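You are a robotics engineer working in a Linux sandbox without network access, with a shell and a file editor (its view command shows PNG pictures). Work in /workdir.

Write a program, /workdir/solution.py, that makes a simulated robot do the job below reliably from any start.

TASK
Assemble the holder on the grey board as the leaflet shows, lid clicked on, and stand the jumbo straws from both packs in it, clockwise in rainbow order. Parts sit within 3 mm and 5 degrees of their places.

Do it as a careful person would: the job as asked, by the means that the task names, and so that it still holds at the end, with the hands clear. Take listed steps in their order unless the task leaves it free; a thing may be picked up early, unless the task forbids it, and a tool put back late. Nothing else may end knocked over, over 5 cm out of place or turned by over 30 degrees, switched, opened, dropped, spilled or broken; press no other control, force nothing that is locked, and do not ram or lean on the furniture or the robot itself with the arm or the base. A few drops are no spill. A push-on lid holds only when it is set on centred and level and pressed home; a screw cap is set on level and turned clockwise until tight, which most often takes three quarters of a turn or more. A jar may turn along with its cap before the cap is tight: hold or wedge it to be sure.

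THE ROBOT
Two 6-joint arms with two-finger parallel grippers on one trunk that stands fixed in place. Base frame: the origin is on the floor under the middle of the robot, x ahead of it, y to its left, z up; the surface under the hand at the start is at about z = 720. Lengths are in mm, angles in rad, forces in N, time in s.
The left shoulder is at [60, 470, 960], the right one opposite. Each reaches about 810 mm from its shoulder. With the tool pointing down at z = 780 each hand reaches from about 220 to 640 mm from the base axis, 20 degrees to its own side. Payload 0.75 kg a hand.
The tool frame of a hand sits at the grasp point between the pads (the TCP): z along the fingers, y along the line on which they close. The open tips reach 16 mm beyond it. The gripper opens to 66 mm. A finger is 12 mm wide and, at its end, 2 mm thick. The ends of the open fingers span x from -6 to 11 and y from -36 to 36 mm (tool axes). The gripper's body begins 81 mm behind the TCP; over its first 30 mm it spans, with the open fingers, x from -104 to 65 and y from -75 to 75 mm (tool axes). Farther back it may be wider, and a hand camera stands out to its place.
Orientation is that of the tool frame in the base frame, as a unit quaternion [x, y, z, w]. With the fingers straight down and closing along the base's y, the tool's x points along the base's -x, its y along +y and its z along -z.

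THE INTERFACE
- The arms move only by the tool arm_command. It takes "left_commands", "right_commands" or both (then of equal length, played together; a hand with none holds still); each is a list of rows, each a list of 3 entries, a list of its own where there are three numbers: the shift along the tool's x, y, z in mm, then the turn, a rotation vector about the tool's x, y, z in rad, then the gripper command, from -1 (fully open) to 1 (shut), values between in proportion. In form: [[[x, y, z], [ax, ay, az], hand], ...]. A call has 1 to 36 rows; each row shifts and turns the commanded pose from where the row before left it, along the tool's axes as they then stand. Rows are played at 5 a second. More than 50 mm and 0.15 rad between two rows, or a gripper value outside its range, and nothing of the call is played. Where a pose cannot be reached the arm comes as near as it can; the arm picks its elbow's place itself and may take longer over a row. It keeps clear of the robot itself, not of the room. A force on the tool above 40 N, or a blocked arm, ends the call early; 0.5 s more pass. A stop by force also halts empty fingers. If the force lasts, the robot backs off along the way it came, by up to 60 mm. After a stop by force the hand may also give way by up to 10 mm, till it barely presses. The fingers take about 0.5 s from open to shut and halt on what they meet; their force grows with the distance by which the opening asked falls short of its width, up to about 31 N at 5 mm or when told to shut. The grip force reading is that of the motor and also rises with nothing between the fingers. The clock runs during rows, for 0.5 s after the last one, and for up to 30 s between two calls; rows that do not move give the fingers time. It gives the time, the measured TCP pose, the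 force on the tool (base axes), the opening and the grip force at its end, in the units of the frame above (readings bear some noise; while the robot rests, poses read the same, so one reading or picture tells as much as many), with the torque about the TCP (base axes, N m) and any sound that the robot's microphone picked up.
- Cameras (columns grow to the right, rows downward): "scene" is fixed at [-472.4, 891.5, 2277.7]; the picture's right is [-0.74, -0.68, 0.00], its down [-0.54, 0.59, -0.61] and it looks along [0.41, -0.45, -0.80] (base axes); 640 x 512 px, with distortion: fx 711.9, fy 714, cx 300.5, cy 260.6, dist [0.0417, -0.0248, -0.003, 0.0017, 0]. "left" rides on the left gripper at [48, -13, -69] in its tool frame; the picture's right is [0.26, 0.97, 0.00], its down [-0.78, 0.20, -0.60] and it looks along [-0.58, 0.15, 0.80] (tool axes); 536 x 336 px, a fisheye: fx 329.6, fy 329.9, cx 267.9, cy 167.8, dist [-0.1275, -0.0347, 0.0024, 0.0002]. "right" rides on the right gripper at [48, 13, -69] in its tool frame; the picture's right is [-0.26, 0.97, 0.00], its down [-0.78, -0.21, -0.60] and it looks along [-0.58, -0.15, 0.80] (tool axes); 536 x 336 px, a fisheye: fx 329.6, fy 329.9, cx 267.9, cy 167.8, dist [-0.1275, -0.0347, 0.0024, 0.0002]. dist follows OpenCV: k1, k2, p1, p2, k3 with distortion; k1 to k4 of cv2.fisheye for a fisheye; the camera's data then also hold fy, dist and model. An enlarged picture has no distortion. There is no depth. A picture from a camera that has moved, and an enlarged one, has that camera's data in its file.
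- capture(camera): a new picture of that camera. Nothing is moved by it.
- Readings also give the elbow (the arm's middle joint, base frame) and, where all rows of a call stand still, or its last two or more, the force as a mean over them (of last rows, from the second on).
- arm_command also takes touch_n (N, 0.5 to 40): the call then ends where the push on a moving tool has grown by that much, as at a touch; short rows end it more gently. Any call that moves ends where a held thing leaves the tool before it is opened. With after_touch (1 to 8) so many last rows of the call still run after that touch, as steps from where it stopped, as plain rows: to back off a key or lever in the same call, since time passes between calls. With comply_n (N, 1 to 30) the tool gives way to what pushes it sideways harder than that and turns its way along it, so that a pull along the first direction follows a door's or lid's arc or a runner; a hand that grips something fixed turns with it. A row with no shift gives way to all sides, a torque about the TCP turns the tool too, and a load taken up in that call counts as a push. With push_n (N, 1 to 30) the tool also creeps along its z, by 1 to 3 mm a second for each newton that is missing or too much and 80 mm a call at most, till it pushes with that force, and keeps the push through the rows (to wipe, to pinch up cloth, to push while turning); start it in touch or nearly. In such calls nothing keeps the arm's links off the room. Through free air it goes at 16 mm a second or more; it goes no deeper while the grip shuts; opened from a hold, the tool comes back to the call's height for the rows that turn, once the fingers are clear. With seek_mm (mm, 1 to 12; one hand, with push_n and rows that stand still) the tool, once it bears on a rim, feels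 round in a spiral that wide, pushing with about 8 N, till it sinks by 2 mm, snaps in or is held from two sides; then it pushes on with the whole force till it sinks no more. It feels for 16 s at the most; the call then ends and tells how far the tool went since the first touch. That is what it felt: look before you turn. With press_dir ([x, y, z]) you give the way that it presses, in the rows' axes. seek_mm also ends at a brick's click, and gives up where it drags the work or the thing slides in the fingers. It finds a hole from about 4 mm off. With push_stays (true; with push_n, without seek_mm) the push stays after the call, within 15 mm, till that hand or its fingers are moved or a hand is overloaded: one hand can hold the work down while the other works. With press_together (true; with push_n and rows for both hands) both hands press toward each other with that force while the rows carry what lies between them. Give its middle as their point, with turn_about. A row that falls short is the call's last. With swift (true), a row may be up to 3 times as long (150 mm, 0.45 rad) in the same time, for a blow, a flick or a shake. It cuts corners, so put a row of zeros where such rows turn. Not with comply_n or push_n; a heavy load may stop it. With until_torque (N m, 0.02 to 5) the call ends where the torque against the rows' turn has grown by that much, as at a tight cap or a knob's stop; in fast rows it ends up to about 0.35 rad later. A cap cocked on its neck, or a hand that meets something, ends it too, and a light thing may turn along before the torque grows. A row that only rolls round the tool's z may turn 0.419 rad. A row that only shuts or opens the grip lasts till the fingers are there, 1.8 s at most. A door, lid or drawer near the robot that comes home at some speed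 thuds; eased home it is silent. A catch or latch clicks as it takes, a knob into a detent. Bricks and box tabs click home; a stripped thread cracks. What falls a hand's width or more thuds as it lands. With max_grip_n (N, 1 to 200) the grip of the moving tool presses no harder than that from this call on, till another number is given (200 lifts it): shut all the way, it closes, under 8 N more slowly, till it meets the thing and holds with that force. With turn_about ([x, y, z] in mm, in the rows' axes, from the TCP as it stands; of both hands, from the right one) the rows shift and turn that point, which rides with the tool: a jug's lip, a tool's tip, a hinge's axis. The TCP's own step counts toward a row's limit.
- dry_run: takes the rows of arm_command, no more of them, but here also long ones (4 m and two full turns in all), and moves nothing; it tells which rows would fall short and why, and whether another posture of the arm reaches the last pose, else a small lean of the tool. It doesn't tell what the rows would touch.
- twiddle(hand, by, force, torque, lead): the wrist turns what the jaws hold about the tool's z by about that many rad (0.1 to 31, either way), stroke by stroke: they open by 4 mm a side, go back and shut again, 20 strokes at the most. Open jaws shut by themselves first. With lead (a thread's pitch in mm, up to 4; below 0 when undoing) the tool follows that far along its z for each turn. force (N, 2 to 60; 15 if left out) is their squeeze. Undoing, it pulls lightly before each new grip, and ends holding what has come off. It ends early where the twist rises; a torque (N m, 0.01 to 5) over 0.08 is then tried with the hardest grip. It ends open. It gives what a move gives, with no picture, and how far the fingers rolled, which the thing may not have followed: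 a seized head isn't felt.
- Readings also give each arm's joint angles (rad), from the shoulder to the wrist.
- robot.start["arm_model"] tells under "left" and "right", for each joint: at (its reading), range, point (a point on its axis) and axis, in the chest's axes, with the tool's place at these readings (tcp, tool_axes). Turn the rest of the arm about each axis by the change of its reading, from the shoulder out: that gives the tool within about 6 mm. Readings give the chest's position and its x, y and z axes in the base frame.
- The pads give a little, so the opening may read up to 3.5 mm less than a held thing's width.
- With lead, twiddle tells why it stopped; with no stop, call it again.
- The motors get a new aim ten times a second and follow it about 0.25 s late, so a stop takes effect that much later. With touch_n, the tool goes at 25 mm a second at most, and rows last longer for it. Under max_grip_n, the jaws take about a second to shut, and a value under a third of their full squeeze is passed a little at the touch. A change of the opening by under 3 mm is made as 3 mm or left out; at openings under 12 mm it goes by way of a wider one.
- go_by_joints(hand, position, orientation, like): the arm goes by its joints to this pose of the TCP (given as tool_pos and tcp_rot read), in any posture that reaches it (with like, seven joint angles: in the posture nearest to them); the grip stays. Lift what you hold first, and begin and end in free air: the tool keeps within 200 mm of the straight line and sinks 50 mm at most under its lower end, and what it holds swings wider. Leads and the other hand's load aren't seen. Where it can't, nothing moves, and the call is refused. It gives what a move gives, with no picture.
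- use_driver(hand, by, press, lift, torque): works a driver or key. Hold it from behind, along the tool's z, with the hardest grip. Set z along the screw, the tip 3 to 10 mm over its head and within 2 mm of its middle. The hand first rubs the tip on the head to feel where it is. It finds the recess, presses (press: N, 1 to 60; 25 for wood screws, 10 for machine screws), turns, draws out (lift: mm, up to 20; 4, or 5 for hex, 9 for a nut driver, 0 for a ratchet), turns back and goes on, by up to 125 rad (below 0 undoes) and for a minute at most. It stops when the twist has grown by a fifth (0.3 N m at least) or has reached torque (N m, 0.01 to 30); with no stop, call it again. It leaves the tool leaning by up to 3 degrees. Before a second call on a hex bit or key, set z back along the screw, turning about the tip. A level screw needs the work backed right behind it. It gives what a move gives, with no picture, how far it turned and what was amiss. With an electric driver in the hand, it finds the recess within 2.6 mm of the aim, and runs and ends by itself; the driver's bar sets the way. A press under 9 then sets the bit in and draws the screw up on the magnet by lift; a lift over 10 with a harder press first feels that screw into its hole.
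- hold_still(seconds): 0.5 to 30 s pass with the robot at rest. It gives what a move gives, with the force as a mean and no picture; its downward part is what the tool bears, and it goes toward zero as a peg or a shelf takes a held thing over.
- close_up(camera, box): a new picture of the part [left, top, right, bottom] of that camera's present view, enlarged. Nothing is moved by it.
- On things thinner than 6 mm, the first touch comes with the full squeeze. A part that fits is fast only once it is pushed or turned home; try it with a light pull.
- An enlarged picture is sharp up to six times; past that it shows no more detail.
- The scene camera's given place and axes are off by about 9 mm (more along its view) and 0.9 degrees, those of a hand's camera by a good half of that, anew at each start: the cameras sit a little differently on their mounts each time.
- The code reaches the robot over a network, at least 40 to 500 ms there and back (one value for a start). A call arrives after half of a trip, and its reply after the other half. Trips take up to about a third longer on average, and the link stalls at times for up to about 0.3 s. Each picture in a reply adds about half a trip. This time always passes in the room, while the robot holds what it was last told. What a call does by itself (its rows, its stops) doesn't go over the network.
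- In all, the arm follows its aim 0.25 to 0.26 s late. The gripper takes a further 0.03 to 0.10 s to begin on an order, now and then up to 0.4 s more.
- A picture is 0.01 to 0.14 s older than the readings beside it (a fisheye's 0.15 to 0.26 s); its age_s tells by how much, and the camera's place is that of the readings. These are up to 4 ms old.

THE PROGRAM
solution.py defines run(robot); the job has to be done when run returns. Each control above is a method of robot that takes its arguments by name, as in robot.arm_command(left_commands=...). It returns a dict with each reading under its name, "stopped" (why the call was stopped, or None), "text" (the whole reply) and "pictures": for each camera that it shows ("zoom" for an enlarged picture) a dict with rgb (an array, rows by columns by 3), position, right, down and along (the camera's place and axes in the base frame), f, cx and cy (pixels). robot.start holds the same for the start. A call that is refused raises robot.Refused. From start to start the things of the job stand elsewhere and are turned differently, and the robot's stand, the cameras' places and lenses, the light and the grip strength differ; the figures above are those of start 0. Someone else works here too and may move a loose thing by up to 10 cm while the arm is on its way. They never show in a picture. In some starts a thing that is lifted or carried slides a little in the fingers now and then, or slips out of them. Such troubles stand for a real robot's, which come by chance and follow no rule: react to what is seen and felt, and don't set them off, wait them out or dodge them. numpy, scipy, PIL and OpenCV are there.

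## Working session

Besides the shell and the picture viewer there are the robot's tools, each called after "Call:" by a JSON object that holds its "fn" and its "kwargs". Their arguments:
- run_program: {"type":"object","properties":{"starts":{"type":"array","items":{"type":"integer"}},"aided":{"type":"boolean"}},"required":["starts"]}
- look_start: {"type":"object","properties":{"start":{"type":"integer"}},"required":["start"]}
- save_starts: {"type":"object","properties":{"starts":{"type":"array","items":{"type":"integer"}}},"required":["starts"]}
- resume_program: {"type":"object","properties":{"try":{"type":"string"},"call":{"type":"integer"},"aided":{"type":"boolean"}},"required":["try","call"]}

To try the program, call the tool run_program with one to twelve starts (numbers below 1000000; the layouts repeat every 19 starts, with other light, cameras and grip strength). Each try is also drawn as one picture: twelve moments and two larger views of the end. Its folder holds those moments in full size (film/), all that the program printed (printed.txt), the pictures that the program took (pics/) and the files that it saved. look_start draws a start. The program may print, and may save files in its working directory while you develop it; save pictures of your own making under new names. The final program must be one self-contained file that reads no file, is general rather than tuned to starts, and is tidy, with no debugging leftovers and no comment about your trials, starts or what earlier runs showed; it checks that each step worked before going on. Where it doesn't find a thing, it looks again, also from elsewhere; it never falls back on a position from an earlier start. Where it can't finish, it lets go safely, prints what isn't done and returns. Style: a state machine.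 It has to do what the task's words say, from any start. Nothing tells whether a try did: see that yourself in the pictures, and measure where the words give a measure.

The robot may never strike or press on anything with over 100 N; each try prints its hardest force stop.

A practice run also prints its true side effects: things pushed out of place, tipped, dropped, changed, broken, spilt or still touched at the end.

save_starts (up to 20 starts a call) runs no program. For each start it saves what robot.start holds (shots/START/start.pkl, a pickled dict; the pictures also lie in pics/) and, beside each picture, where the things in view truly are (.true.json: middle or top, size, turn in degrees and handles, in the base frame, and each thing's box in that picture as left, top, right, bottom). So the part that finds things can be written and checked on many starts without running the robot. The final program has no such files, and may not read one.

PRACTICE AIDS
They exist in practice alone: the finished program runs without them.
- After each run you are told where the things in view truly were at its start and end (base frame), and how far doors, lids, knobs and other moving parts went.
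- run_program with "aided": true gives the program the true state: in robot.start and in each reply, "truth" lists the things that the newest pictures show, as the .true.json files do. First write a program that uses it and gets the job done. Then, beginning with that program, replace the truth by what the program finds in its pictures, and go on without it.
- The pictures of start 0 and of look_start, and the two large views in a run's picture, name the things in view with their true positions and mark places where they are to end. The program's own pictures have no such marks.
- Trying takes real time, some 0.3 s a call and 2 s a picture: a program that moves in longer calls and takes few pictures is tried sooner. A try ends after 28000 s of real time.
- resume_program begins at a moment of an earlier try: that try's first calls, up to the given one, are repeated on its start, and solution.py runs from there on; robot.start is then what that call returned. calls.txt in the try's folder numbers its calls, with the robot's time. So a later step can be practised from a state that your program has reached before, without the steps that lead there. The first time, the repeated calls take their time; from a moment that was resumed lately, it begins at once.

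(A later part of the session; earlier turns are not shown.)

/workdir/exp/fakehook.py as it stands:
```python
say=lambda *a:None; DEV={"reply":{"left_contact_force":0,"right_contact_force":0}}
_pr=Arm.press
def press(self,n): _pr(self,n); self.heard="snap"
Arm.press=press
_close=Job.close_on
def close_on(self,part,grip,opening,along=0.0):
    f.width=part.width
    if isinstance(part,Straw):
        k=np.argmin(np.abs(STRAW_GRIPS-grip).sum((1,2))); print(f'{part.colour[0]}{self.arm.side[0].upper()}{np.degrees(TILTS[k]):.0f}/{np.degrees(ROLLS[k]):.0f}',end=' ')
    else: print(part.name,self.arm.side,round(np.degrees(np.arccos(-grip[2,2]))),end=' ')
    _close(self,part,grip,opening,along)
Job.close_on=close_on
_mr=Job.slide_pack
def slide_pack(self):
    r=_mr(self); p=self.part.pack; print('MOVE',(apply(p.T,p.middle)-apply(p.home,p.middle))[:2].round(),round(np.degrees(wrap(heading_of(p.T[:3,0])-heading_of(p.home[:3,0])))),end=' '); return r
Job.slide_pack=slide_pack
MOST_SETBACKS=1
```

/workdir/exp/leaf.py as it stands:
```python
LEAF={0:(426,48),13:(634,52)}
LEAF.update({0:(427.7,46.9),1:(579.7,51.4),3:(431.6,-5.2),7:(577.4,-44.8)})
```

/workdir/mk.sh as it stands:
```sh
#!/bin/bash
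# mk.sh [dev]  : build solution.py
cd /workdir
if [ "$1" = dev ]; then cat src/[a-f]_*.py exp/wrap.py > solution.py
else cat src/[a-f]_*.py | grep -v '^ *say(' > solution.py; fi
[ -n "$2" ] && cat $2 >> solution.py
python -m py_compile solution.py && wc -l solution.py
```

Call:
{"fn": "look_start", "kwargs": {"start": 100}}

```text
time: 0.0
left_tool_pos: [316.4, 157.5, 1074.5]
left_tcp_rot: [0.002, 1.0, 0.006, -0.006]
left_contact_force: [-0.7, 0.2, 1.3]
left_torque: [-0.02, -0.02, 0.02]
left_opening: 66.0
left_finger_force: 0.1
left_joint angles: [0.883, 0.168, 0.0, 1.309, 0.002, 1.682, 0.88]
left_elbow: [128.9, 386.0, 1245.9]
right_tool_pos: [340.5, -89.2, 992.7]
right_tcp_rot: [-0.003, 1.0, -0.006, -0.005]
right_contact_force: [0.8, 0.1, 1.1]
right_torque: [0.02, 0.01, 0.01]
right_opening: 66.0
right_finger_force: 0.1
right_joint angles: [0.935, 0.421, 0.0, 1.208, 0.002, 1.531, 0.929]
right_elbow: [165.1, -328.0, 1209.9]
chest position: [0.0, -0.0, 959.9]
chest axes: [[1.0, -0.0002, 0.0], [0.0002, 1.0, 0.0], [0.0, 0.0, 1.0]]
pictures: runs/034_start100/pics/000_scene.png, runs/034_start100/pics/000_right.png, runs/034_start100/pics/000_left.png
```

View /workdir/runs/034_start100/pics/000_scene.png

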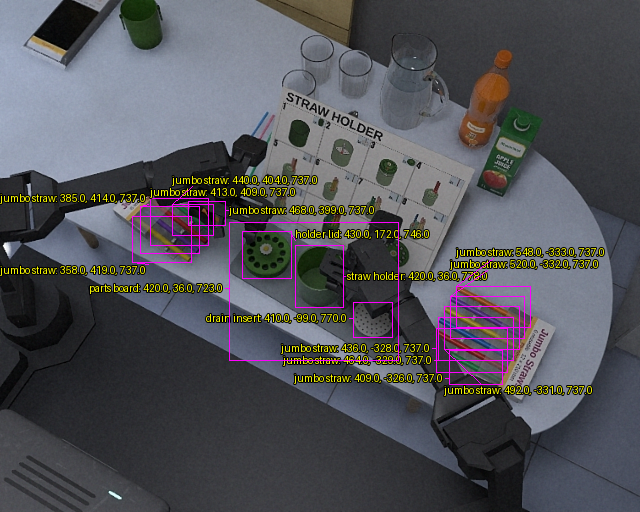

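```bash
cd /workdir && ls v | head -50; ls runs/031_start51 | head -20; grep -n leaflet runs/031_start51/log.txt | head
```

```text
a.png
b.png
m.png
m2.png
p.png
sc0.png
sc12.png
sc18.png
sc6.png
calls.txt
film
film.png
log.txt
moves.pkl
o001.jpg
o002.jpg
o003.jpg
o004.jpg
o005.jpg
o006.jpg
o007.jpg
o008.jpg
o009.jpg
o010.jpg
o011.jpg
o012.jpg
o013.jpg
o014.jpg
o015.jpg
13:[43]   v12 left leaflet: ok share 1.00 n 189 at [633.   52.7 721.3] off [ -0.1   0.    0.6  10.7 -15.    1.3]
35:[109]   v33 right leaflet: ok share 0.94 n 176 at [631.1  50.7 720.3] off [ 0.  -0.1 -0.5 -1.9 -1.9  0.3]
42:[109] leaflet [631.1  50.7 720. ] r[0.  0.  0.1] 
```

View /workdir/runs/031_start51/o012.jpg

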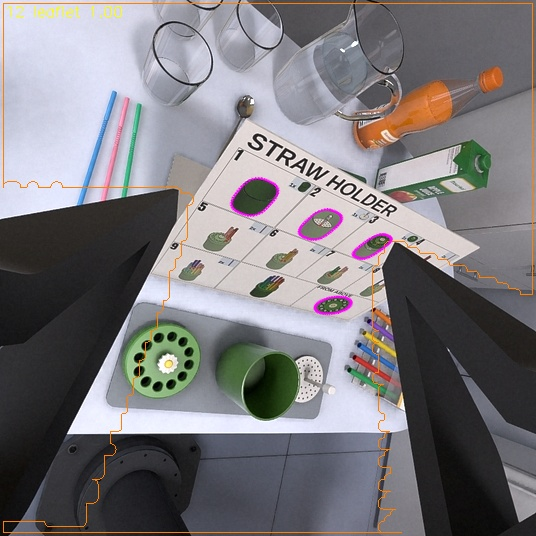

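```bash
cd /workdir && ls runs/031_start51/pics | sed -n 1,70p | tr '\n' ' '; ls runs | tr '\n' ' ' | cut -c1-1500; ls pics | head
```

```text
000_left.json 000_left.png 000_right.json 000_right.png 000_scene.json 000_scene.png 010_zoom.json 010_zoom.png 014_zoom.json 014_zoom.png 020_zoom.json 020_zoom.png 024_zoom.json 024_zoom.png 028_zoom.json 028_zoom.png 032_zoom.json 032_zoom.png 036_zoom.json 036_zoom.png 042_zoom.json 042_zoom.png 046_zoom.json 046_zoom.png 050_zoom.json 050_zoom.png 054_zoom.json 054_zoom.png 058_zoom.json 058_zoom.png 062_zoom.json 062_zoom.png 066_zoom.json 066_zoom.png 070_zoom.json 070_zoom.png 075_zoom.json 075_zoom.png 079_zoom.json 079_zoom.png 083_zoom.json 083_zoom.png 086_zoom.json 086_zoom.png 090_zoom.json 090_zoom.png 094_zoom.json 094_zoom.png 097_zoom.json 097_zoom.png 1001_zoom.json 1001_zoom.png 1004_zoom.json 1004_zoom.png 1011_zoom.json 1011_zoom.png 1015_zoom.json 1015_zoom.png 1019_zoom.json 1019_zoom.png 102_zoom.json 102_zoom.png 1032_zoom.json 1032_zoom.png 1037_zoom.json 1037_zoom.png 1041_zoom.json 1041_zoom.png 1044_zoom.json 1044_zoom.png 002_start10 003_start10 004_start4 004_start7 005_start10 006_start5 007_start0 007_start5 008_start13 008_start2 008_start4 009_start13 009_start2 009_start4 010_start13 010_start2 011_start7 012_start0 012_start13 012_start7 013_start5 013_start7 014_start5 014_start7 015_start7 016_start7 017_start7 018_start0 018_start1 018_start3 018_start7 019_start10 019_start11 019_start12 019_start13 019_start16 019_start17 019_start2 019_start4 019_start5 019_start6 019_start8 019_start9 020_start9 021_start2 022_start9 023_start9 024_start9 025_start9 026_start19 026_start20 026_start23 026_start25 026_start27 026_start28 026_start29 026_start30 026_start31 026_start32 026_start35 026_start36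 027_start23 028_start35 029_start35 030_start35 031_start21 031_start22 031_start26 031_start33 031_start34 031_start37 031_start42 031_start44 031_start48 031_start49 031_start51 031_start54 032_start22 032_start26 032_start33 032_start34 032_start37 032_start42 032_start44 032_start48 033_start21 033_start22 033_start26 033_start33 033_start37 033_start42 033_start44 033_start48 033_start49 033_start51 034_start100 
```

View /workdir/runs/031_start51/o033.jpg

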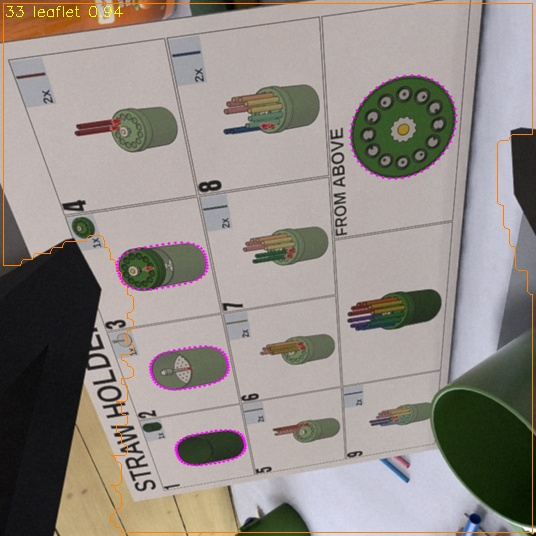

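```bash
cd /workdir && rm -rf /tmp/src_034 && cp -r src /tmp/src_034 && ./mk.sh dev && grep -c x_drop solution.py; OMP_NUM_THREADS=1 timeout 500 python exp/fake.py 3 2>&1 | tail -5 | cut -c1-400; df -h /workdir | tail -1
```

```text
1988 solution.py
0
insert right 0 lid left 0 rL20/0 rR0/0 oL20/-14 bR20/0 MOVE [-30. -20.] 24 oR20/0 yL20/0 yR20/0 gL20/0 gR15/-14 pL20/0 MOVE [-20.   0.] -8 bL20/0 bR20/0 pL20/0 pR20/0 Done.
3 796 calls 146 pics 4259 rows 35 s
/dev/vda        252G  6.3G   75G   8% /
```

Call:
{"fn": "run_program", "kwargs": {"starts": [101,102,103,104,105,106,107,108,109,110,111,112]}}

```text
start 101: the program ran to its end; ended at 1852 s after 968 calls; force stops 0; side effects: none; picture: runs/035_start101/film.png
truly, at the start (base frame, mm): straw holder middle [315.0, 13.0, 778.0], turned -93.0 degrees; drain insert middle [309.0, -122.0, 770.0], turned -93.0 degrees; jumbo straw middle [266.0, 341.0, 737.0], turned 102.0 degrees; jumbo straw middle [293.0, 347.0, 737.0], turned 102.0 degrees; jumbo straw middle [321.0, 353.0, 737.0], turned 102.0 degrees; jumbo straw middle [348.0, 359.0, 737.0], turned 102.0 degrees; jumbo straw middle [375.0, 364.0, 737.0], turned 102.0 degrees; jumbo straw middle [403.0, 370.0, 737.0], turned 102.0 degrees; jumbo straw middle [321.0, -313.0, 737.0], turned -108.0 degrees; jumbo straw middle [348.0, -321.0, 737.0], turned -108.0 degrees; jumbo straw middle [374.0, -330.0, 737.0], turned -108.0 degrees; jumbo straw middle [401.0, -338.0, 737.0], turned -108.0 degrees; jumbo straw middle [428.0, -347.0, 737.0], turned -108.0 degrees; jumbo straw middle [455.0, -355.0, 737.0], turned -108.0 degrees; holder lid middle [321.0, 149.0, 746.0], turned -93.0 degrees; parts board middle [315.0, 13.0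, 723.0], turned -93.0 degrees
truly, at the end (base frame, mm): straw holder middle [314.0, 13.0, 778.0], turned -93.0 degrees; drain insert middle [313.0, 13.0, 775.0], turned -93.0 degrees; jumbo straw middle [294.0, -18.0, 844.0], turned -95.0 degrees; jumbo straw middle [334.0, 44.0, 844.0], turned -99.0 degrees; jumbo straw middle [349.0, 12.0, 844.0], turned -100.0 degrees; jumbo straw middle [278.0, 15.0, 844.0], turned -111.0 degrees; jumbo straw middle [331.0, -19.0, 844.0], turned -110.0 degrees; jumbo straw middle [298.0, 45.0, 844.0], turned -100.0 degrees; jumbo straw middle [283.0, 32.0, 844.0], turned 103.0 degrees; jumbo straw middle [344.0, -6.0, 844.0], turned 100.0 degrees; jumbo straw middle [316.0, 49.0, 844.0], turned 113.0 degrees; jumbo straw middle [282.0, -4.0, 844.0], turned 111.0 degrees; jumbo straw middle [346.0, 30.0, 844.0], turned 118.0 degrees; jumbo straw middle [312.0, -23.0, 844.0], turned 119.0 degrees; holder lid middle [314.0, 13.0, 844.0], turned -93.0 degrees; straw pack middle [318.0, 391.0, 735.0], turned -90.0 degrees
Setback: the green straw of the left pack does not go into its hole
Setback: the purple straw of the left pack does not go into its hole
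Done.
calls 968 pictures 160 time 1891

start 102: the program ran to its end; ended at 1651 s after 872 calls; force stops 0; side effects: none; picture: runs/035_start102/film.png
truly, at the start (base frame, mm): straw holder middle [470.0, -40.0, 778.0], turned -92.0 degrees; drain insert middle [465.0, -175.0, 770.0], turned -92.0 degrees; jumbo straw middle [425.0, 308.0, 737.0], turned 88.0 degrees; jumbo straw middle [453.0, 308.0, 737.0], turned 88.0 degrees; jumbo straw middle [481.0, 307.0, 737.0], turned 88.0 degrees; jumbo straw middle [509.0, 306.0, 737.0], turned 88.0 degrees; jumbo straw middle [537.0, 305.0, 737.0], turned 88.0 degrees; jumbo straw middle [565.0, 305.0, 737.0], turned 88.0 degrees; jumbo straw middle [417.0, -418.0, 737.0], turned -87.0 degrees; jumbo straw middle [445.0, -417.0, 737.0], turned -87.0 degrees; jumbo straw middle [473.0, -416.0, 737.0], turned -87.0 degrees; jumbo straw middle [501.0, -415.0, 737.0], turned -87.0 degrees; jumbo straw middle [529.0, -413.0, 737.0], turned -87.0 degrees; jumbo straw middle [557.0, -412.0, 737.0], turned -87.0 degrees; holder lid middle [474.0, 97.0, 746.0], turned -92.0 degrees; parts board middle [470.0, -40.0, 723.0], turned -92.0 degrees
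truly, at the end (base frame, mm): straw holder middle [471.0, -42.0, 778.0], turned -91.0 degrees; drain insert middle [472.0, -42.0, 775.0], turned -90.0 degrees; jumbo straw middle [452.0, -73.0, 844.0], turned -11.0 degrees; jumbo straw middle [490.0, -11.0, 844.0], turned -90.0 degrees; jumbo straw middle [507.0, -43.0, 844.0], turned -91.0 degrees; jumbo straw middle [436.0, -40.0, 844.0], turned -90.0 degrees; jumbo straw middle [489.0, -73.0, 844.0], turned -32.0 degrees; jumbo straw middle [455.0, -9.0, 844.0], turned -99.0 degrees; jumbo straw middle [440.0, -23.0, 844.0], turned 10.0 degrees; jumbo straw middle [501.0, -61.0, 844.0], turned 90.0 degrees; jumbo straw middle [473.0, -6.0, 844.0], turned 3.0 degrees; jumbo straw middle [439.0, -60.0, 844.0], turned 89.0 degrees; jumbo straw middle [502.0, -25.0, 844.0], turned 91.0 degrees; jumbo straw middle [470.0, -78.0, 844.0], turned 20.0 degrees; holder lid middle [471.0, -42.0, 844.0], turned -92.0 degrees; straw pack middle [473.0, 355.0, 735.0], turned -108.0 degrees
Done.
calls 872 pictures 148 time 1656

start 103: the program ran to its end; ended at 1947 s after 882 calls; force stops 0; side effects: none; picture: runs/035_start103/film.png
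truly, at the start (base frame, mm): straw holder middle [381.0, 96.0, 778.0], turned -89.0 degrees; drain insert middle [382.0, -39.0, 770.0], turned -89.0 degrees; jumbo straw middle [317.0, 477.0, 737.0], turned 84.0 degrees; jumbo straw middle [344.0, 474.0, 737.0], turned 84.0 degrees; jumbo straw middle [372.0, 471.0, 737.0], turned 84.0 degrees; jumbo straw middle [400.0, 468.0, 737.0], turned 84.0 degrees; jumbo straw middle [428.0, 465.0, 737.0], turned 84.0 degrees; jumbo straw middle [456.0, 462.0, 737.0], turned 84.0 degrees; jumbo straw middle [396.0, -272.0, 737.0], turned -88.0 degrees; jumbo straw middle [424.0, -271.0, 737.0], turned -88.0 degrees; jumbo straw middle [452.0, -270.0, 737.0], turned -88.0 degrees; jumbo straw middle [480.0, -269.0, 737.0], turned -88.0 degrees; jumbo straw middle [508.0, -268.0, 737.0], turned -88.0 degrees; jumbo straw middle [536.0, -267.0, 737.0], turned -88.0 degrees; holder lid middle [380.0, 233.0, 746.0], turned -89.0 degrees; parts board middle [381.0, 96.0, 723.0], turned -89.0 degrees
truly, at the end (base frame, mm): straw holder middle [380.0, 97.0, 778.0], turned -89.0 degrees; drain insert middle [381.0, 96.0, 775.0], turned -90.0 degrees; jumbo straw middle [362.0, 66.0, 844.0], turned -10.0 degrees; jumbo straw middle [398.0, 127.0, 844.0], turned -80.0 degrees; jumbo straw middle [416.0, 96.0, 844.0], turned -90.0 degrees; jumbo straw middle [344.0, 96.0, 844.0], turned -90.0 degrees; jumbo straw middle [399.0, 67.0, 844.0], turned -10.0 degrees; jumbo straw middle [362.0, 128.0, 844.0], turned -81.0 degrees; jumbo straw middle [348.0, 114.0, 844.0], turned 110.0 degrees; jumbo straw middle [411.0, 78.0, 844.0], turned 101.0 degrees; jumbo straw middle [380.0, 132.0, 844.0], turned 102.0 degrees; jumbo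 straw middle [349.0, 79.0, 844.0], turned 100.0 degrees; jumbo straw middle [413.0, 115.0, 844.0], turned 20.0 degrees; jumbo straw middle [381.0, 61.0, 844.0], turned 21.0 degrees; holder lid middle [380.0, 97.0, 844.0], turned -90.0 degrees; straw pack middle [388.0, 489.0, 735.0], turned -96.0 degrees
Setback: the blue straw of the right pack does not go into its hole
Done.
calls 882 pictures 152 time 1896

start 104: the program ran to its end; ended at 1807 s after 896 calls; force stops 0; side effects: none; picture: runs/035_start104/film.png
truly, at the start (base frame, mm): straw holder middle [322.0, 0.0, 778.0], turned -92.0 degrees; drain insert middle [317.0, -135.0, 770.0], turned -92.0 degrees; jumbo straw middle [280.0, 360.0, 737.0], turned 100.0 degrees; jumbo straw middle [308.0, 365.0, 737.0], turned 100.0 degrees; jumbo straw middle [336.0, 370.0, 737.0], turned 100.0 degrees; jumbo straw middle [363.0, 375.0, 737.0], turned 100.0 degrees; jumbo straw middle [391.0, 380.0, 737.0], turned 100.0 degrees; jumbo straw middle [418.0, 385.0, 737.0], turned 100.0 degrees; jumbo straw middle [283.0, -400.0, 737.0], turned -70.0 degrees; jumbo straw middle [309.0, -390.0, 737.0], turned -70.0 degrees; jumbo straw middle [336.0, -380.0, 737.0], turned -70.0 degrees; jumbo straw middle [362.0, -370.0, 737.0], turned -70.0 degrees; jumbo straw middle [388.0, -360.0, 737.0], turned -70.0 degrees; jumbo straw middle [414.0, -351.0, 737.0], turned -70.0 degrees; holder lid middle [327.0, 136.0, 746.0], turned -92.0 degrees; straw holder leaflet middle [525.0, 0.0, 853.0], turned -90.0 degrees
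truly, at the end (base frame, mm): straw holder middle [322.0, 0.0, 778.0], turned -92.0 degrees; drain insert middle [323.0, -1.0, 775.0], turned -93.0 degrees; jumbo straw middle [303.0, -30.0, 844.0], turned -109.0 degrees; jumbo straw middle [340.0, 31.0, 844.0], turned -99.0 degrees; jumbo straw middle [357.0, -1.0, 844.0], turned -99.0 degrees; jumbo straw middle [286.0, 1.0, 844.0], turned -99.0 degrees; jumbo straw middle [338.0, -33.0, 844.0], turned -99.0 degrees; jumbo straw middle [304.0, 32.0, 844.0], turned -114.0 degrees; jumbo straw middle [290.0, 18.0, 844.0], turned 89.0 degrees; jumbo straw middle [352.0, -20.0, 844.0], turned 80.0 degrees; jumbo straw middle [323.0, 35.0, 844.0], turned 110.0 degrees; jumbo straw middle [289.0, -18.0, 844.0], turned 100.0 degrees; jumbo straw middle [353.0, 17.0, 844.0], turned 100.0 degrees; jumbo straw middle [320.0, -37.0, 844.0], turned 100.0 degrees; holder lid middle [322.0, 0.0, 844.0], turned -92.0 degrees; straw pack middle [331.0, 393.0, 735.0], turned -90.0 degrees
Done.
calls 896 pictures 149 time 1781

start 105: the program ran to its end; ended at 1992 s after 925 calls; force stops 0; side effects: none; picture: runs/035_start105/film.png
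truly, at the start (base frame, mm): straw holder middle [297.0, 86.0, 778.0], turned -89.0 degrees; drain insert middle [300.0, -49.0, 770.0], turned -89.0 degrees; jumbo straw middle [284.0, 426.0, 737.0], turned 99.0 degrees; jumbo straw middle [312.0, 430.0, 737.0], turned 99.0 degrees; jumbo straw middle [339.0, 435.0, 737.0], turned 99.0 degrees; jumbo straw middle [367.0, 439.0, 737.0], turned 99.0 degrees; jumbo straw middle [395.0, 444.0, 737.0], turned 99.0 degrees; jumbo straw middle [422.0, 448.0, 737.0], turned 99.0 degrees; jumbo straw middle [310.0, -232.0, 737.0], turned -95.0 degrees; jumbo straw middle [338.0, -235.0, 737.0], turned -95.0 degrees; jumbo straw middle [366.0, -238.0, 737.0], turned -95.0 degrees; jumbo straw middle [394.0, -240.0, 737.0], turned -95.0 degrees; jumbo straw middle [422.0, -243.0, 737.0], turned -95.0 degrees; jumbo straw middle [449.0, -246.0, 737.0], turned -95.0 degrees; holder lid middle [295.0, 223.0, 746.0], turned -89.0 degrees; straw holder leaflet middle [525.0, 100.0, 853.0], turned -90.0 degrees
truly, at the end (base frame, mm): straw holder middle [297.0, 88.0, 778.0], turned -89.0 degrees; drain insert middle [298.0, 88.0, 775.0], turned -83.0 degrees; jumbo straw middle [279.0, 57.0, 844.0], turned -89.0 degrees; jumbo straw middle [314.0, 120.0, 844.0], turned -89.0 degrees; jumbo straw middle [333.0, 89.0, 844.0], turned -97.0 degrees; jumbo straw middle [261.0, 86.0, 844.0], turned -98.0 degrees; jumbo straw middle [315.0, 57.0, 844.0], turned -99.0 degrees; jumbo straw middle [279.0, 117.0, 844.0], turned -111.0 degrees; jumbo straw middle [265.0, 105.0, 844.0], turned 99.0 degrees; jumbo straw middle [329.0, 69.0, 844.0], turned 109.0 degrees; jumbo straw middle [297.0, 124.0, 844.0], turned 110.0 degrees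; jumbo straw middle [266.0, 69.0, 844.0], turned 109.0 degrees; jumbo straw middle [328.0, 106.0, 844.0], turned 110.0 degrees; jumbo straw middle [298.0, 51.0, 844.0], turned 119.0 degrees; holder lid middle [297.0, 88.0, 844.0], turned -89.0 degrees; straw pack middle [330.0, 464.0, 735.0], turned -91.0 degrees
Done.
calls 925 pictures 153 time 1936

start 106: the program ran to its end; ended at 1659 s after 884 calls; force stops 0; side effects: none; picture: runs/035_start106/film.png
truly, at the start (base frame, mm): straw holder middle [298.0, -16.0, 778.0], turned -92.0 degrees; drain insert middle [292.0, -151.0, 770.0], turned -92.0 degrees; jumbo straw middle [278.0, 306.0, 737.0], turned 109.0 degrees; jumbo straw middle [304.0, 315.0, 737.0], turned 109.0 degrees; jumbo straw middle [331.0, 324.0, 737.0], turned 109.0 degrees; jumbo straw middle [357.0, 333.0, 737.0], turned 109.0 degrees; jumbo straw middle [384.0, 342.0, 737.0], turned 109.0 degrees; jumbo straw middle [410.0, 351.0, 737.0], turned 109.0 degrees; jumbo straw middle [285.0, -355.0, 737.0], turned -91.0 degrees; jumbo straw middle [313.0, -356.0, 737.0], turned -91.0 degrees; jumbo straw middle [341.0, -356.0, 737.0], turned -91.0 degrees; jumbo straw middle [369.0, -357.0, 737.0], turned -91.0 degrees; jumbo straw middle [397.0, -358.0, 737.0], turned -91.0 degrees; jumbo straw middle [425.0, -358.0, 737.0], turned -91.0 degrees; holder lid middle [303.0, 120.0, 746.0], turned -92.0 degrees; straw holder leaflet middle [525.0, 0.0, 853.0], turned -90.0 degrees
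truly, at the end (base frame, mm): straw holder middle [297.0, -16.0, 778.0], turned -92.0 degrees; drain insert middle [298.0, -17.0, 775.0], turned -92.0 degrees; jumbo straw middle [277.0, -47.0, 844.0], turned -91.0 degrees; jumbo straw middle [316.0, 15.0, 844.0], turned -99.0 degrees; jumbo straw middle [333.0, -18.0, 844.0], turned -101.0 degrees; jumbo straw middle [260.0, -15.0, 844.0], turned -111.0 degrees; jumbo straw middle [314.0, -47.0, 844.0], turned -111.0 degrees; jumbo straw middle [280.0, 16.0, 844.0], turned -111.0 degrees; jumbo straw middle [267.0, 2.0, 844.0], turned 89.0 degrees; jumbo straw middle [327.0, -36.0, 844.0], turned 89.0 degrees; jumbo straw middle [299.0, 20.0, 844.0], turned 111.0 degrees; jumbo straw middle [264.0, -33.0, 844.0], turned 100.0 degrees; jumbo straw middle [329.0, 1.0, 844.0], turned 99.0 degrees; jumbo straw middle [295.0, -52.0, 844.0], turned 100.0 degrees; holder lid middle [297.0, -16.0, 844.0], turned -92.0 degrees; straw pack middle [334.0, -396.0, 735.0], turned -81.0 degrees
Setback: the purple straw of the left pack does not go into its hole
Done.
calls 884 pictures 153 time 1684

start 107: the program ran to its end; ended at 1821 s after 929 calls; force stops 0; side effects: none; picture: runs/035_start107/film.png
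truly, at the start (base frame, mm): straw holder middle [407.0, -59.0, 778.0], turned -93.0 degrees; drain insert middle [400.0, -194.0, 770.0], turned -93.0 degrees; jumbo straw middle [371.0, 271.0, 737.0], turned 100.0 degrees; jumbo straw middle [399.0, 276.0, 737.0], turned 100.0 degrees; jumbo straw middle [426.0, 281.0, 737.0], turned 100.0 degrees; jumbo straw middle [454.0, 286.0, 737.0], turned 100.0 degrees; jumbo straw middle [481.0, 290.0, 737.0], turned 100.0 degrees; jumbo straw middle [509.0, 295.0, 737.0], turned 100.0 degrees; jumbo straw middle [476.0, -390.0, 737.0], turned -87.0 degrees; jumbo straw middle [504.0, -388.0, 737.0], turned -87.0 degrees; jumbo straw middle [532.0, -386.0, 737.0], turned -87.0 degrees; jumbo straw middle [560.0, -385.0, 737.0], turned -87.0 degrees; jumbo straw middle [588.0, -383.0, 737.0], turned -87.0 degrees; jumbo straw middle [616.0, -382.0, 737.0], turned -87.0 degrees; holder lid middle [415.0, 78.0, 746.0], turned -93.0 degrees; parts board middle [407.0, -59.0, 723.0], turned -93.0 degrees
truly, at the end (base frame, mm): straw holder middle [407.0, -59.0, 778.0], turned -93.0 degrees; drain insert middle [408.0, -60.0, 775.0], turned -93.0 degrees; jumbo straw middle [387.0, -90.0, 844.0], turned -19.0 degrees; jumbo straw middle [426.0, -29.0, 844.0], turned -10.0 degrees; jumbo straw middle [444.0, -61.0, 844.0], turned -91.0 degrees; jumbo straw middle [372.0, -57.0, 844.0], turned -99.0 degrees; jumbo straw middle [424.0, -90.0, 844.0], turned -99.0 degrees; jumbo straw middle [391.0, -26.0, 844.0], turned -99.0 degrees; jumbo straw middle [378.0, -40.0, 844.0], turned 11.0 degrees; jumbo straw middle [437.0, -79.0, 844.0], turned 101.0 degrees; jumbo straw middle [409.0, -23.0, 844.0], turned 10.0 degrees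; jumbo straw middle [375.0, -75.0, 844.0], turned 13.0 degrees; jumbo straw middle [441.0, -43.0, 844.0], turned 27.0 degrees; jumbo straw middle [405.0, -96.0, 844.0], turned 11.0 degrees; holder lid middle [407.0, -59.0, 844.0], turned -93.0 degrees; straw pack middle [413.0, 333.0, 735.0], turned -101.0 degrees
Setback: the blue straw of the right pack does not go into its hole
Done.
calls 929 pictures 154 time 1842

start 108: the program ran to its end; ended at 1690 s after 904 calls; force stops 0; side effects: none; picture: runs/035_start108/film.png
truly, at the start (base frame, mm): straw holder middle [509.0, 66.0, 778.0], turned -92.0 degrees; drain insert middle [505.0, -69.0, 770.0], turned -92.0 degrees; jumbo straw middle [448.0, 427.0, 737.0], turned 82.0 degrees; jumbo straw middle [475.0, 423.0, 737.0], turned 82.0 degrees; jumbo straw middle [503.0, 419.0, 737.0], turned 82.0 degrees; jumbo straw middle [531.0, 416.0, 737.0], turned 82.0 degrees; jumbo straw middle [559.0, 412.0, 737.0], turned 82.0 degrees; jumbo straw middle [586.0, 408.0, 737.0], turned 82.0 degrees; jumbo straw middle [503.0, -277.0, 737.0], turned -107.0 degrees; jumbo straw middle [530.0, -285.0, 737.0], turned -107.0 degrees; jumbo straw middle [557.0, -293.0, 737.0], turned -107.0 degrees; jumbo straw middle [583.0, -301.0, 737.0], turned -107.0 degrees; jumbo straw middle [610.0, -309.0, 737.0], turned -107.0 degrees; jumbo straw middle [637.0, -317.0, 737.0], turned -107.0 degrees; holder lid middle [513.0, 203.0, 746.0], turned -92.0 degrees; straw pack middle [520.0, 437.0, 735.0], turned -98.0 degrees
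truly, at the end (base frame, mm): straw holder middle [509.0, 66.0, 778.0], turned -92.0 degrees; drain insert middle [510.0, 66.0, 775.0], turned -121.0 degrees; jumbo straw middle [490.0, 37.0, 844.0], turned 0.0 degrees; jumbo straw middle [528.0, 97.0, 844.0], turned -80.0 degrees; jumbo straw middle [544.0, 65.0, 844.0], turned -79.0 degrees; jumbo straw middle [472.0, 68.0, 844.0], turned -80.0 degrees; jumbo straw middle [526.0, 35.0, 844.0], turned -1.0 degrees; jumbo straw middle [490.0, 98.0, 844.0], turned -80.0 degrees; jumbo straw middle [478.0, 84.0, 844.0], turned 92.0 degrees; jumbo straw middle [539.0, 48.0, 844.0], turned 69.0 degrees; jumbo straw middle [509.0, 102.0, 844.0], turned 30.0 degrees; jumbo straw middle [477.0, 49.0, 844.0], turned 109.0 degrees; jumbo straw middle [540.0, 83.0, 844.0], turned 41.0 degrees; jumbo straw middle [508.0, 30.0, 844.0], turned 16.0 degrees; holder lid middle [509.0, 66.0, 844.0], turned -91.0 degrees; straw pack middle [520.0, 437.0, 735.0], turned -98.0 degrees
Done.
calls 904 pictures 150 time 1707

start 109: the program ran to its end; ended at 1859 s after 784 calls; force stops 0; side effects: sh pack1 tipped; picture: runs/035_start109/film.png
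truly, at the start (base frame, mm): straw holder middle [412.0, -51.0, 778.0], turned -89.0 degrees; drain insert middle [414.0, -186.0, 770.0], turned -89.0 degrees; jumbo straw middle [360.0, 322.0, 737.0], turned 92.0 degrees; jumbo straw middle [388.0, 322.0, 737.0], turned 92.0 degrees; jumbo straw middle [416.0, 323.0, 737.0], turned 92.0 degrees; jumbo straw middle [444.0, 324.0, 737.0], turned 92.0 degrees; jumbo straw middle [472.0, 325.0, 737.0], turned 92.0 degrees; jumbo straw middle [500.0, 326.0, 737.0], turned 92.0 degrees; jumbo straw middle [452.0, -420.0, 737.0], turned -84.0 degrees; jumbo straw middle [480.0, -417.0, 737.0], turned -84.0 degrees; jumbo straw middle [507.0, -414.0, 737.0], turned -84.0 degrees; jumbo straw middle [535.0, -411.0, 737.0], turned -84.0 degrees; jumbo straw middle [563.0, -409.0, 737.0], turned -84.0 degrees; jumbo straw middle [591.0, -406.0, 737.0], turned -84.0 degrees; holder lid middle [411.0, 86.0, 746.0], turned -89.0 degrees; parts board middle [412.0, -51.0, 723.0], turned -89.0 degrees
truly, at the end (base frame, mm): straw holder middle [413.0, -51.0, 778.0], turned -89.0 degrees; drain insert middle [414.0, -50.0, 775.0], turned -89.0 degrees; jumbo straw middle [395.0, -82.0, 844.0], turned -20.0 degrees; jumbo straw middle [493.0, 179.0, 750.0], turned 136.0 degrees; jumbo straw middle [449.0, -51.0, 844.0], turned -9.0 degrees; jumbo straw middle [488.0, 183.0, 740.0], turned 134.0 degrees; jumbo straw middle [432.0, -81.0, 844.0], turned -9.0 degrees; jumbo straw middle [494.0, 179.0, 731.0], turned 135.0 degrees; jumbo straw middle [412.0, -452.0, 737.0], turned -14.0 degrees; jumbo straw middle [443.0, -69.0, 844.0], turned 91.0 degrees; jumbo straw middle [463.0, -429.0, 737.0], turned 24.0 degrees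; jumbo straw middle [382.0, -70.0, 844.0], turned 11.0 degrees; jumbo straw middle [513.0, -404.0, 737.0], turned -11.0 degrees; jumbo straw middle [414.0, -87.0, 844.0], turned 13.0 degrees; holder lid middle [413.0, -51.0, 844.0], turned -89.0 degrees; straw pack middle [499.0, 199.0, 808.0], turned -136.0 degrees
Setback: the left pack is not to be seen
Setback: the left pack is not to be seen
Setback: the left pack is not to be seen
Setback: the left pack is not to be seen
Setback: the left pack is not to be seen
Setback: the left pack is not to be seen
Setback: the left pack is not to be seen
Setback: the left pack is not to be seen
Setback: the left pack is not to be seen
Not done: green straw of the left pack, green straw of the right pack, blue straw of the left pack, blue straw of the right pack, purple straw of the left pack, purple straw of the right pack
calls 784 pictures 171 time 1768

start 110: the program ran to its end; ended at 1829 s after 976 calls; force stops 0; side effects: none; picture: runs/035_start110/film.png
truly, at the start (base frame, mm): straw holder middle [453.0, 34.0, 778.0], turned -88.0 degrees; drain insert middle [457.0, -101.0, 770.0], turned -88.0 degrees; jumbo straw middle [430.0, 413.0, 737.0], turned 102.0 degrees; jumbo straw middle [458.0, 420.0, 737.0], turned 102.0 degrees; jumbo straw middle [485.0, 426.0, 737.0], turned 102.0 degrees; jumbo straw middle [512.0, 432.0, 737.0], turned 102.0 degrees; jumbo straw middle [540.0, 438.0, 737.0], turned 102.0 degrees; jumbo straw middle [567.0, 444.0, 737.0], turned 102.0 degrees; jumbo straw middle [492.0, -329.0, 737.0], turned -73.0 degrees; jumbo straw middle [519.0, -320.0, 737.0], turned -73.0 degrees; jumbo straw middle [545.0, -312.0, 737.0], turned -73.0 degrees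; jumbo straw middle [572.0, -304.0, 737.0], turned -73.0 degrees; jumbo straw middle [599.0, -296.0, 737.0], turned -73.0 degrees; jumbo straw middle [626.0, -288.0, 737.0], turned -73.0 degrees; holder lid middle [449.0, 171.0, 746.0], turned -88.0 degrees; parts board middle [453.0, 34.0, 723.0], turned -88.0 degrees
truly, at the end (base frame, mm): straw holder middle [453.0, 34.0, 778.0], turned -88.0 degrees; drain insert middle [453.0, 35.0, 775.0], turned -88.0 degrees; jumbo straw middle [436.0, 3.0, 844.0], turned -9.0 degrees; jumbo straw middle [470.0, 66.0, 844.0], turned -89.0 degrees; jumbo straw middle [489.0, 36.0, 844.0], turned -88.0 degrees; jumbo straw middle [416.0, 33.0, 844.0], turned -89.0 degrees; jumbo straw middle [473.0, 5.0, 844.0], turned 1.0 degrees; jumbo straw middle [434.0, 66.0, 844.0], turned -19.0 degrees; jumbo straw middle [421.0, 51.0, 844.0], turned 11.0 degrees; jumbo straw middle [484.0, 16.0, 844.0], turned 91.0 degrees; jumbo straw middle [452.0, 69.0, 844.0], turned 11.0 degrees; jumbo straw middle [423.0, 16.0, 844.0], turned 10.0 degrees; jumbo straw middle [484.0, 53.0, 844.0], turned 12.0 degrees; jumbo straw middle [454.0, -2.0, 844.0], turned 11.0 degrees; holder lid middle [453.0, 34.0, 844.0], turned -88.0 degrees; straw pack middle [473.0, 457.0, 735.0], turned -89.0 degrees
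Setback: the purple straw of the right pack does not go into its hole
Done.
calls 976 pictures 155 time 1834

start 111: the program ran to its end; ended at 1738 s after 974 calls; force stops 0; side effects: none; picture: runs/035_start111/film.png
truly, at the start (base frame, mm): straw holder middle [300.0, -66.0, 778.0], turned -89.0 degrees; drain insert middle [302.0, -201.0, 770.0], turned -89.0 degrees; jumbo straw middle [286.0, 291.0, 737.0], turned 105.0 degrees; jumbo straw middle [313.0, 298.0, 737.0], turned 105.0 degrees; jumbo straw middle [340.0, 306.0, 737.0], turned 105.0 degrees; jumbo straw middle [367.0, 313.0, 737.0], turned 105.0 degrees; jumbo straw middle [394.0, 320.0, 737.0], turned 105.0 degrees; jumbo straw middle [421.0, 328.0, 737.0], turned 105.0 degrees; jumbo straw middle [262.0, -395.0, 737.0], turned -97.0 degrees; jumbo straw middle [290.0, -398.0, 737.0], turned -97.0 degrees; jumbo straw middle [318.0, -402.0, 737.0], turned -97.0 degrees; jumbo straw middle [345.0, -405.0, 737.0], turned -97.0 degrees; jumbo straw middle [373.0, -408.0, 737.0], turned -97.0 degrees; jumbo straw middle [401.0, -412.0, 737.0], turned -97.0 degrees; holder lid middle [297.0, 71.0, 746.0], turned -89.0 degrees; straw holder leaflet middle [525.0, -50.0, 853.0], turned -90.0 degrees
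truly, at the end (base frame, mm): straw holder middle [299.0, -66.0, 778.0], turned -89.0 degrees; drain insert middle [298.0, -66.0, 775.0], turned -89.0 degrees; jumbo straw middle [282.0, -97.0, 844.0], turned -109.0 degrees; jumbo straw middle [316.0, -34.0, 844.0], turned -99.0 degrees; jumbo straw middle [335.0, -66.0, 844.0], turned -99.0 degrees; jumbo straw middle [263.0, -67.0, 844.0], turned -109.0 degrees; jumbo straw middle [317.0, -96.0, 844.0], turned -108.0 degrees; jumbo straw middle [281.0, -35.0, 844.0], turned -119.0 degrees; jumbo straw middle [267.0, -49.0, 844.0], turned 87.0 degrees; jumbo straw middle [330.0, -84.0, 844.0], turned 76.0 degrees; jumbo straw middle [299.0, -30.0, 844.0], turned 101.0 degrees; jumbo straw middle [269.0, -84.0, 844.0], turned 100.0 degrees; jumbo straw middle [329.0, -48.0, 844.0], turned 101.0 degrees; jumbo straw middle [300.0, -102.0, 844.0], turned 100.0 degrees; holder lid middle [299.0, -66.0, 844.0], turned -89.0 degrees; straw pack middle [317.0, -440.0, 735.0], turned -89.0 degrees
Setback: the fingers have missed the lid
Setback: the orange straw of the left pack does not go into its hole
Setback: the blue straw of the left pack does not go into its hole
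Done.
calls 974 pictures 165 time 1777

start 112: the program ran to its end; ended at 1645 s after 905 calls; force stops 0; side effects: none; picture: runs/035_start112/film.png
truly, at the start (base frame, mm): straw holder middle [464.0, 13.0, 778.0], turned -88.0 degrees; drain insert middle [469.0, -122.0, 770.0], turned -88.0 degrees; jumbo straw middle [435.0, 363.0, 737.0], turned 101.0 degrees; jumbo straw middle [463.0, 368.0, 737.0], turned 101.0 degrees; jumbo straw middle [490.0, 374.0, 737.0], turned 101.0 degrees; jumbo straw middle [518.0, 379.0, 737.0], turned 101.0 degrees; jumbo straw middle [545.0, 385.0, 737.0], turned 101.0 degrees; jumbo straw middle [573.0, 391.0, 737.0], turned 101.0 degrees; jumbo straw middle [446.0, -350.0, 737.0], turned -96.0 degrees; jumbo straw middle [474.0, -353.0, 737.0], turned -96.0 degrees; jumbo straw middle [501.0, -356.0, 737.0], turned -96.0 degrees; jumbo straw middle [529.0, -359.0, 737.0], turned -96.0 degrees; jumbo straw middle [557.0, -362.0, 737.0], turned -96.0 degrees; jumbo straw middle [585.0, -365.0, 737.0], turned -96.0 degrees; holder lid middle [459.0, 150.0, 746.0], turned -88.0 degrees; parts board middle [464.0, 13.0, 723.0], turned -88.0 degrees
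truly, at the end (base frame, mm): straw holder middle [463.0, 13.0, 778.0], turned -88.0 degrees; drain insert middle [464.0, 14.0, 775.0], turned -88.0 degrees; jumbo straw middle [446.0, -18.0, 844.0], turned -11.0 degrees; jumbo straw middle [480.0, 45.0, 844.0], turned -91.0 degrees; jumbo straw middle [499.0, 14.0, 844.0], turned -91.0 degrees; jumbo straw middle [427.0, 13.0, 844.0], turned -90.0 degrees; jumbo straw middle [481.0, -17.0, 844.0], turned -1.0 degrees; jumbo straw middle [444.0, 44.0, 844.0], turned -91.0 degrees; jumbo straw middle [432.0, 29.0, 844.0], turned 10.0 degrees; jumbo straw middle [495.0, -5.0, 844.0], turned 90.0 degrees; jumbo straw middle [463.0, 49.0, 844.0], turned 10.0 degrees; jumbo straw middle [433.0, -5.0, 844.0], turned 10.0 degrees; jumbo straw middle [494.0, 31.0, 844.0], turned 89.0 degrees; jumbo straw middle [464.0, -23.0, 844.0], turned 10.0 degrees; holder lid middle [463.0, 13.0, 844.0], turned -88.0 degrees; straw pack middle [479.0, 414.0, 735.0], turned -95.0 degrees
Done.
calls 905 pictures 150 time 1670
```

```bash
cd /workdir; cat lg.sh; grep -n "^\[[0-9]*\] ==\|SETBACK\|stayed\|STOP" runs/035_start109/log.txt | sed -n 1,140p | cut -c1-150
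```

```text
#!/bin/bash
# lg.sh run [from-pattern] [lines]
grep -v "^  File\|^    " /workdir/runs/$1/log.txt | cut -c1-${W:-170} | sed -n "/${2:-== choose}/,\$p" | head -${3:-60}
1:[0] == survey  t=0
14:[43] == calibrate  t=104
45:[107] == choose  t=281
46:[107] == pick_part insert t=281
53:[125] == carry insert t=311
54:[127] == align insert t=316
61:[133] == straighten insert t=337
63:[134] == set_insert insert t=339
69:[148] == check_insert insert t=367
74:[156] == choose insert t=394
75:[156] == pick_part lid t=394
82:[173] == carry lid t=421
83:[175] == align lid t=427
90:[181] == straighten lid t=448
92:[182] == set_lid lid t=449
102:[199] == check_lid lid t=486
107:[205] == choose lid t=498
108:[205] == grip_straw red straw of the left pack t=498
115:[219] == draw_straw red straw of the left pack t=523
122:[228]   stayed 1 [-0.  -0.3  0.4  1.4  2.3  0.4]
123:[229] == carry red straw of the left pack t=548
124:[231] == align red straw of the left pack t=557
131:[237] == straighten red straw of the left pack t=573
133:[238] == stand_straw red straw of the left pack t=575
144:[260] == check_straw red straw of the left pack t=611
148:[262] == choose red straw of the left pack t=614
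149:[262] == grip_straw red straw of the right pack t=614
156:[276] == draw_straw red straw of the right pack t=635
163:[286]   stayed 1 [-0.  -0.1 -0.5 -1.  -0.8 -0.3]
164:[287] == carry red straw of the right pack t=665
165:[289] == align red straw of the right pack t=671
175:[298] == straighten red straw of the right pack t=696
177:[299] == stand_straw red straw of the right pack t=698
188:[314] == check_straw red straw of the right pack t=722
192:[316] == choose red straw of the right pack t=724
193:[316] == grip_straw orange straw of the left pack t=724
200:[328] == draw_straw orange straw of the left pack t=743
207:[338]   stayed 1 [ 0.1 -0.3  0.4  1.1  2.2  2. ]
208:[339] == carry orange straw of the left pack t=771
209:[341] == align orange straw of the left pack t=781
216:[348] == straighten orange straw of the left pack t=799
218:[349] == stand_straw orange straw of the left pack t=801
229:[364] == check_straw orange straw of the left pack t=822
233:[366] == choose orange straw of the left pack t=824
234:[366] == grip_straw orange straw of the right pack t=824
237:[371] == slide_pack orange straw of the right pack t=838
246:[390] == grip_straw orange straw of the right pack t=875
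253:[401] == draw_straw orange straw of the right pack t=892
260:[412]   stayed 1 [ 0.1 -0.  -0.4 -2.7  0.7 -0.6]
261:[413] == carry orange straw of the right pack t=929
262:[416] == align orange straw of the right pack t=941
272:[425] == straighten orange straw of the right pack t=964
274:[426] == stand_straw orange straw of the right pack t=966
285:[439] == check_straw orange straw of the right pack t=989
289:[441] == choose orange straw of the right pack t=991
290:[441] == grip_straw yellow straw of the left pack t=991
297:[453] == draw_straw yellow straw of the left pack t=1010
304:[462]   stayed 1 [-0.2 -0.4  5.1 -9.8 -9.2  2.2]
305:[463] == carry yellow straw of the left pack t=1040
306:[465] == align yellow straw of the left pack t=1053
313:[471] == straighten yellow straw of the left pack t=1070
315:[472] == stand_straw yellow straw of the left pack t=1073
326:[489] == check_straw yellow straw of the left pack t=1108
330:[491] == choose yellow straw of the left pack t=1111
331:[491] == grip_straw yellow straw of the right pack t=1111
339:[508] == draw_straw yellow straw of the right pack t=1142
346:[519]   stayed 1 [ 0.3  0.  -0.6 -2.2  1.4  0.4]
347:[520] == carry yellow straw of the right pack t=1178
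348:[522] == align yellow straw of the right pack t=1189
355:[528] == straighten yellow straw of the right pack t=1205
357:[529] == stand_straw yellow straw of the right pack t=1207
368:[545] == check_straw yellow straw of the right pack t=1237
372:[547] == choose yellow straw of the right pack t=1239
373:[547] == grip_straw green straw of the left pack t=1239
383:[572]   SETBACK the left pack is not to be seen
384:[572] == recover green straw of the left pack t=1302
385:[574] == choose green straw of the left pack t=1305
386:[574] == grip_straw green straw of the left pack t=1305
396:[598]   SETBACK the left pack is not to be seen
397:[598] == recover green straw of the left pack t=1363
398:[600] == choose green straw of the left pack t=1365
399:[600] == grip_straw green straw of the left pack t=1365
409:[624]   SETBACK the left pack is not to be seen
410:[624] == recover green straw of the left pack t=1418
411:[626] == choose green straw of the left pack t=1420
412:[626] == grip_straw green straw of the left pack t=1420
422:[650]   SETBACK the left pack is not to be seen
423:[650] == recover green straw of the left pack t=1473
424:[652] == choose green straw of the left pack t=1475
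425:[652] == grip_straw green straw of the left pack t=1475
435:[676]   SETBACK the left pack is not to be seen
436:[676] == recover green straw of the left pack t=1531
437:[678] == choose green straw of the left pack t=1534
438:[678] == grip_straw green straw of the left pack t=1534
448:[703]   SETBACK the left pack is not to be seen
449:[703] == recover green straw of the left pack t=1594
450:[705] == choose green straw of the left pack t=1596
451:[705] == grip_straw green straw of the left pack t=1596
461:[729]   SETBACK the left pack is not to be seen
462:[729] == recover green straw of the left pack t=1651
463:[731] == choose green straw of the left pack t=1653
464:[731] == grip_straw green straw of the left pack t=1653
474:[755]   SETBACK the left pack is not to be seen
475:[755] == recover green straw of the left pack t=1706
476:[757] == choose green straw of the left pack t=1708
477:[757] == grip_straw green straw of the left pack t=1708
487:[781]   SETBACK the left pack is not to be seen
488:[781] == recover green straw of the left pack t=1762
489:[783] == give_up green straw of the left pack t=1765
490:[783] == finish green straw of the left pack t=1765
```

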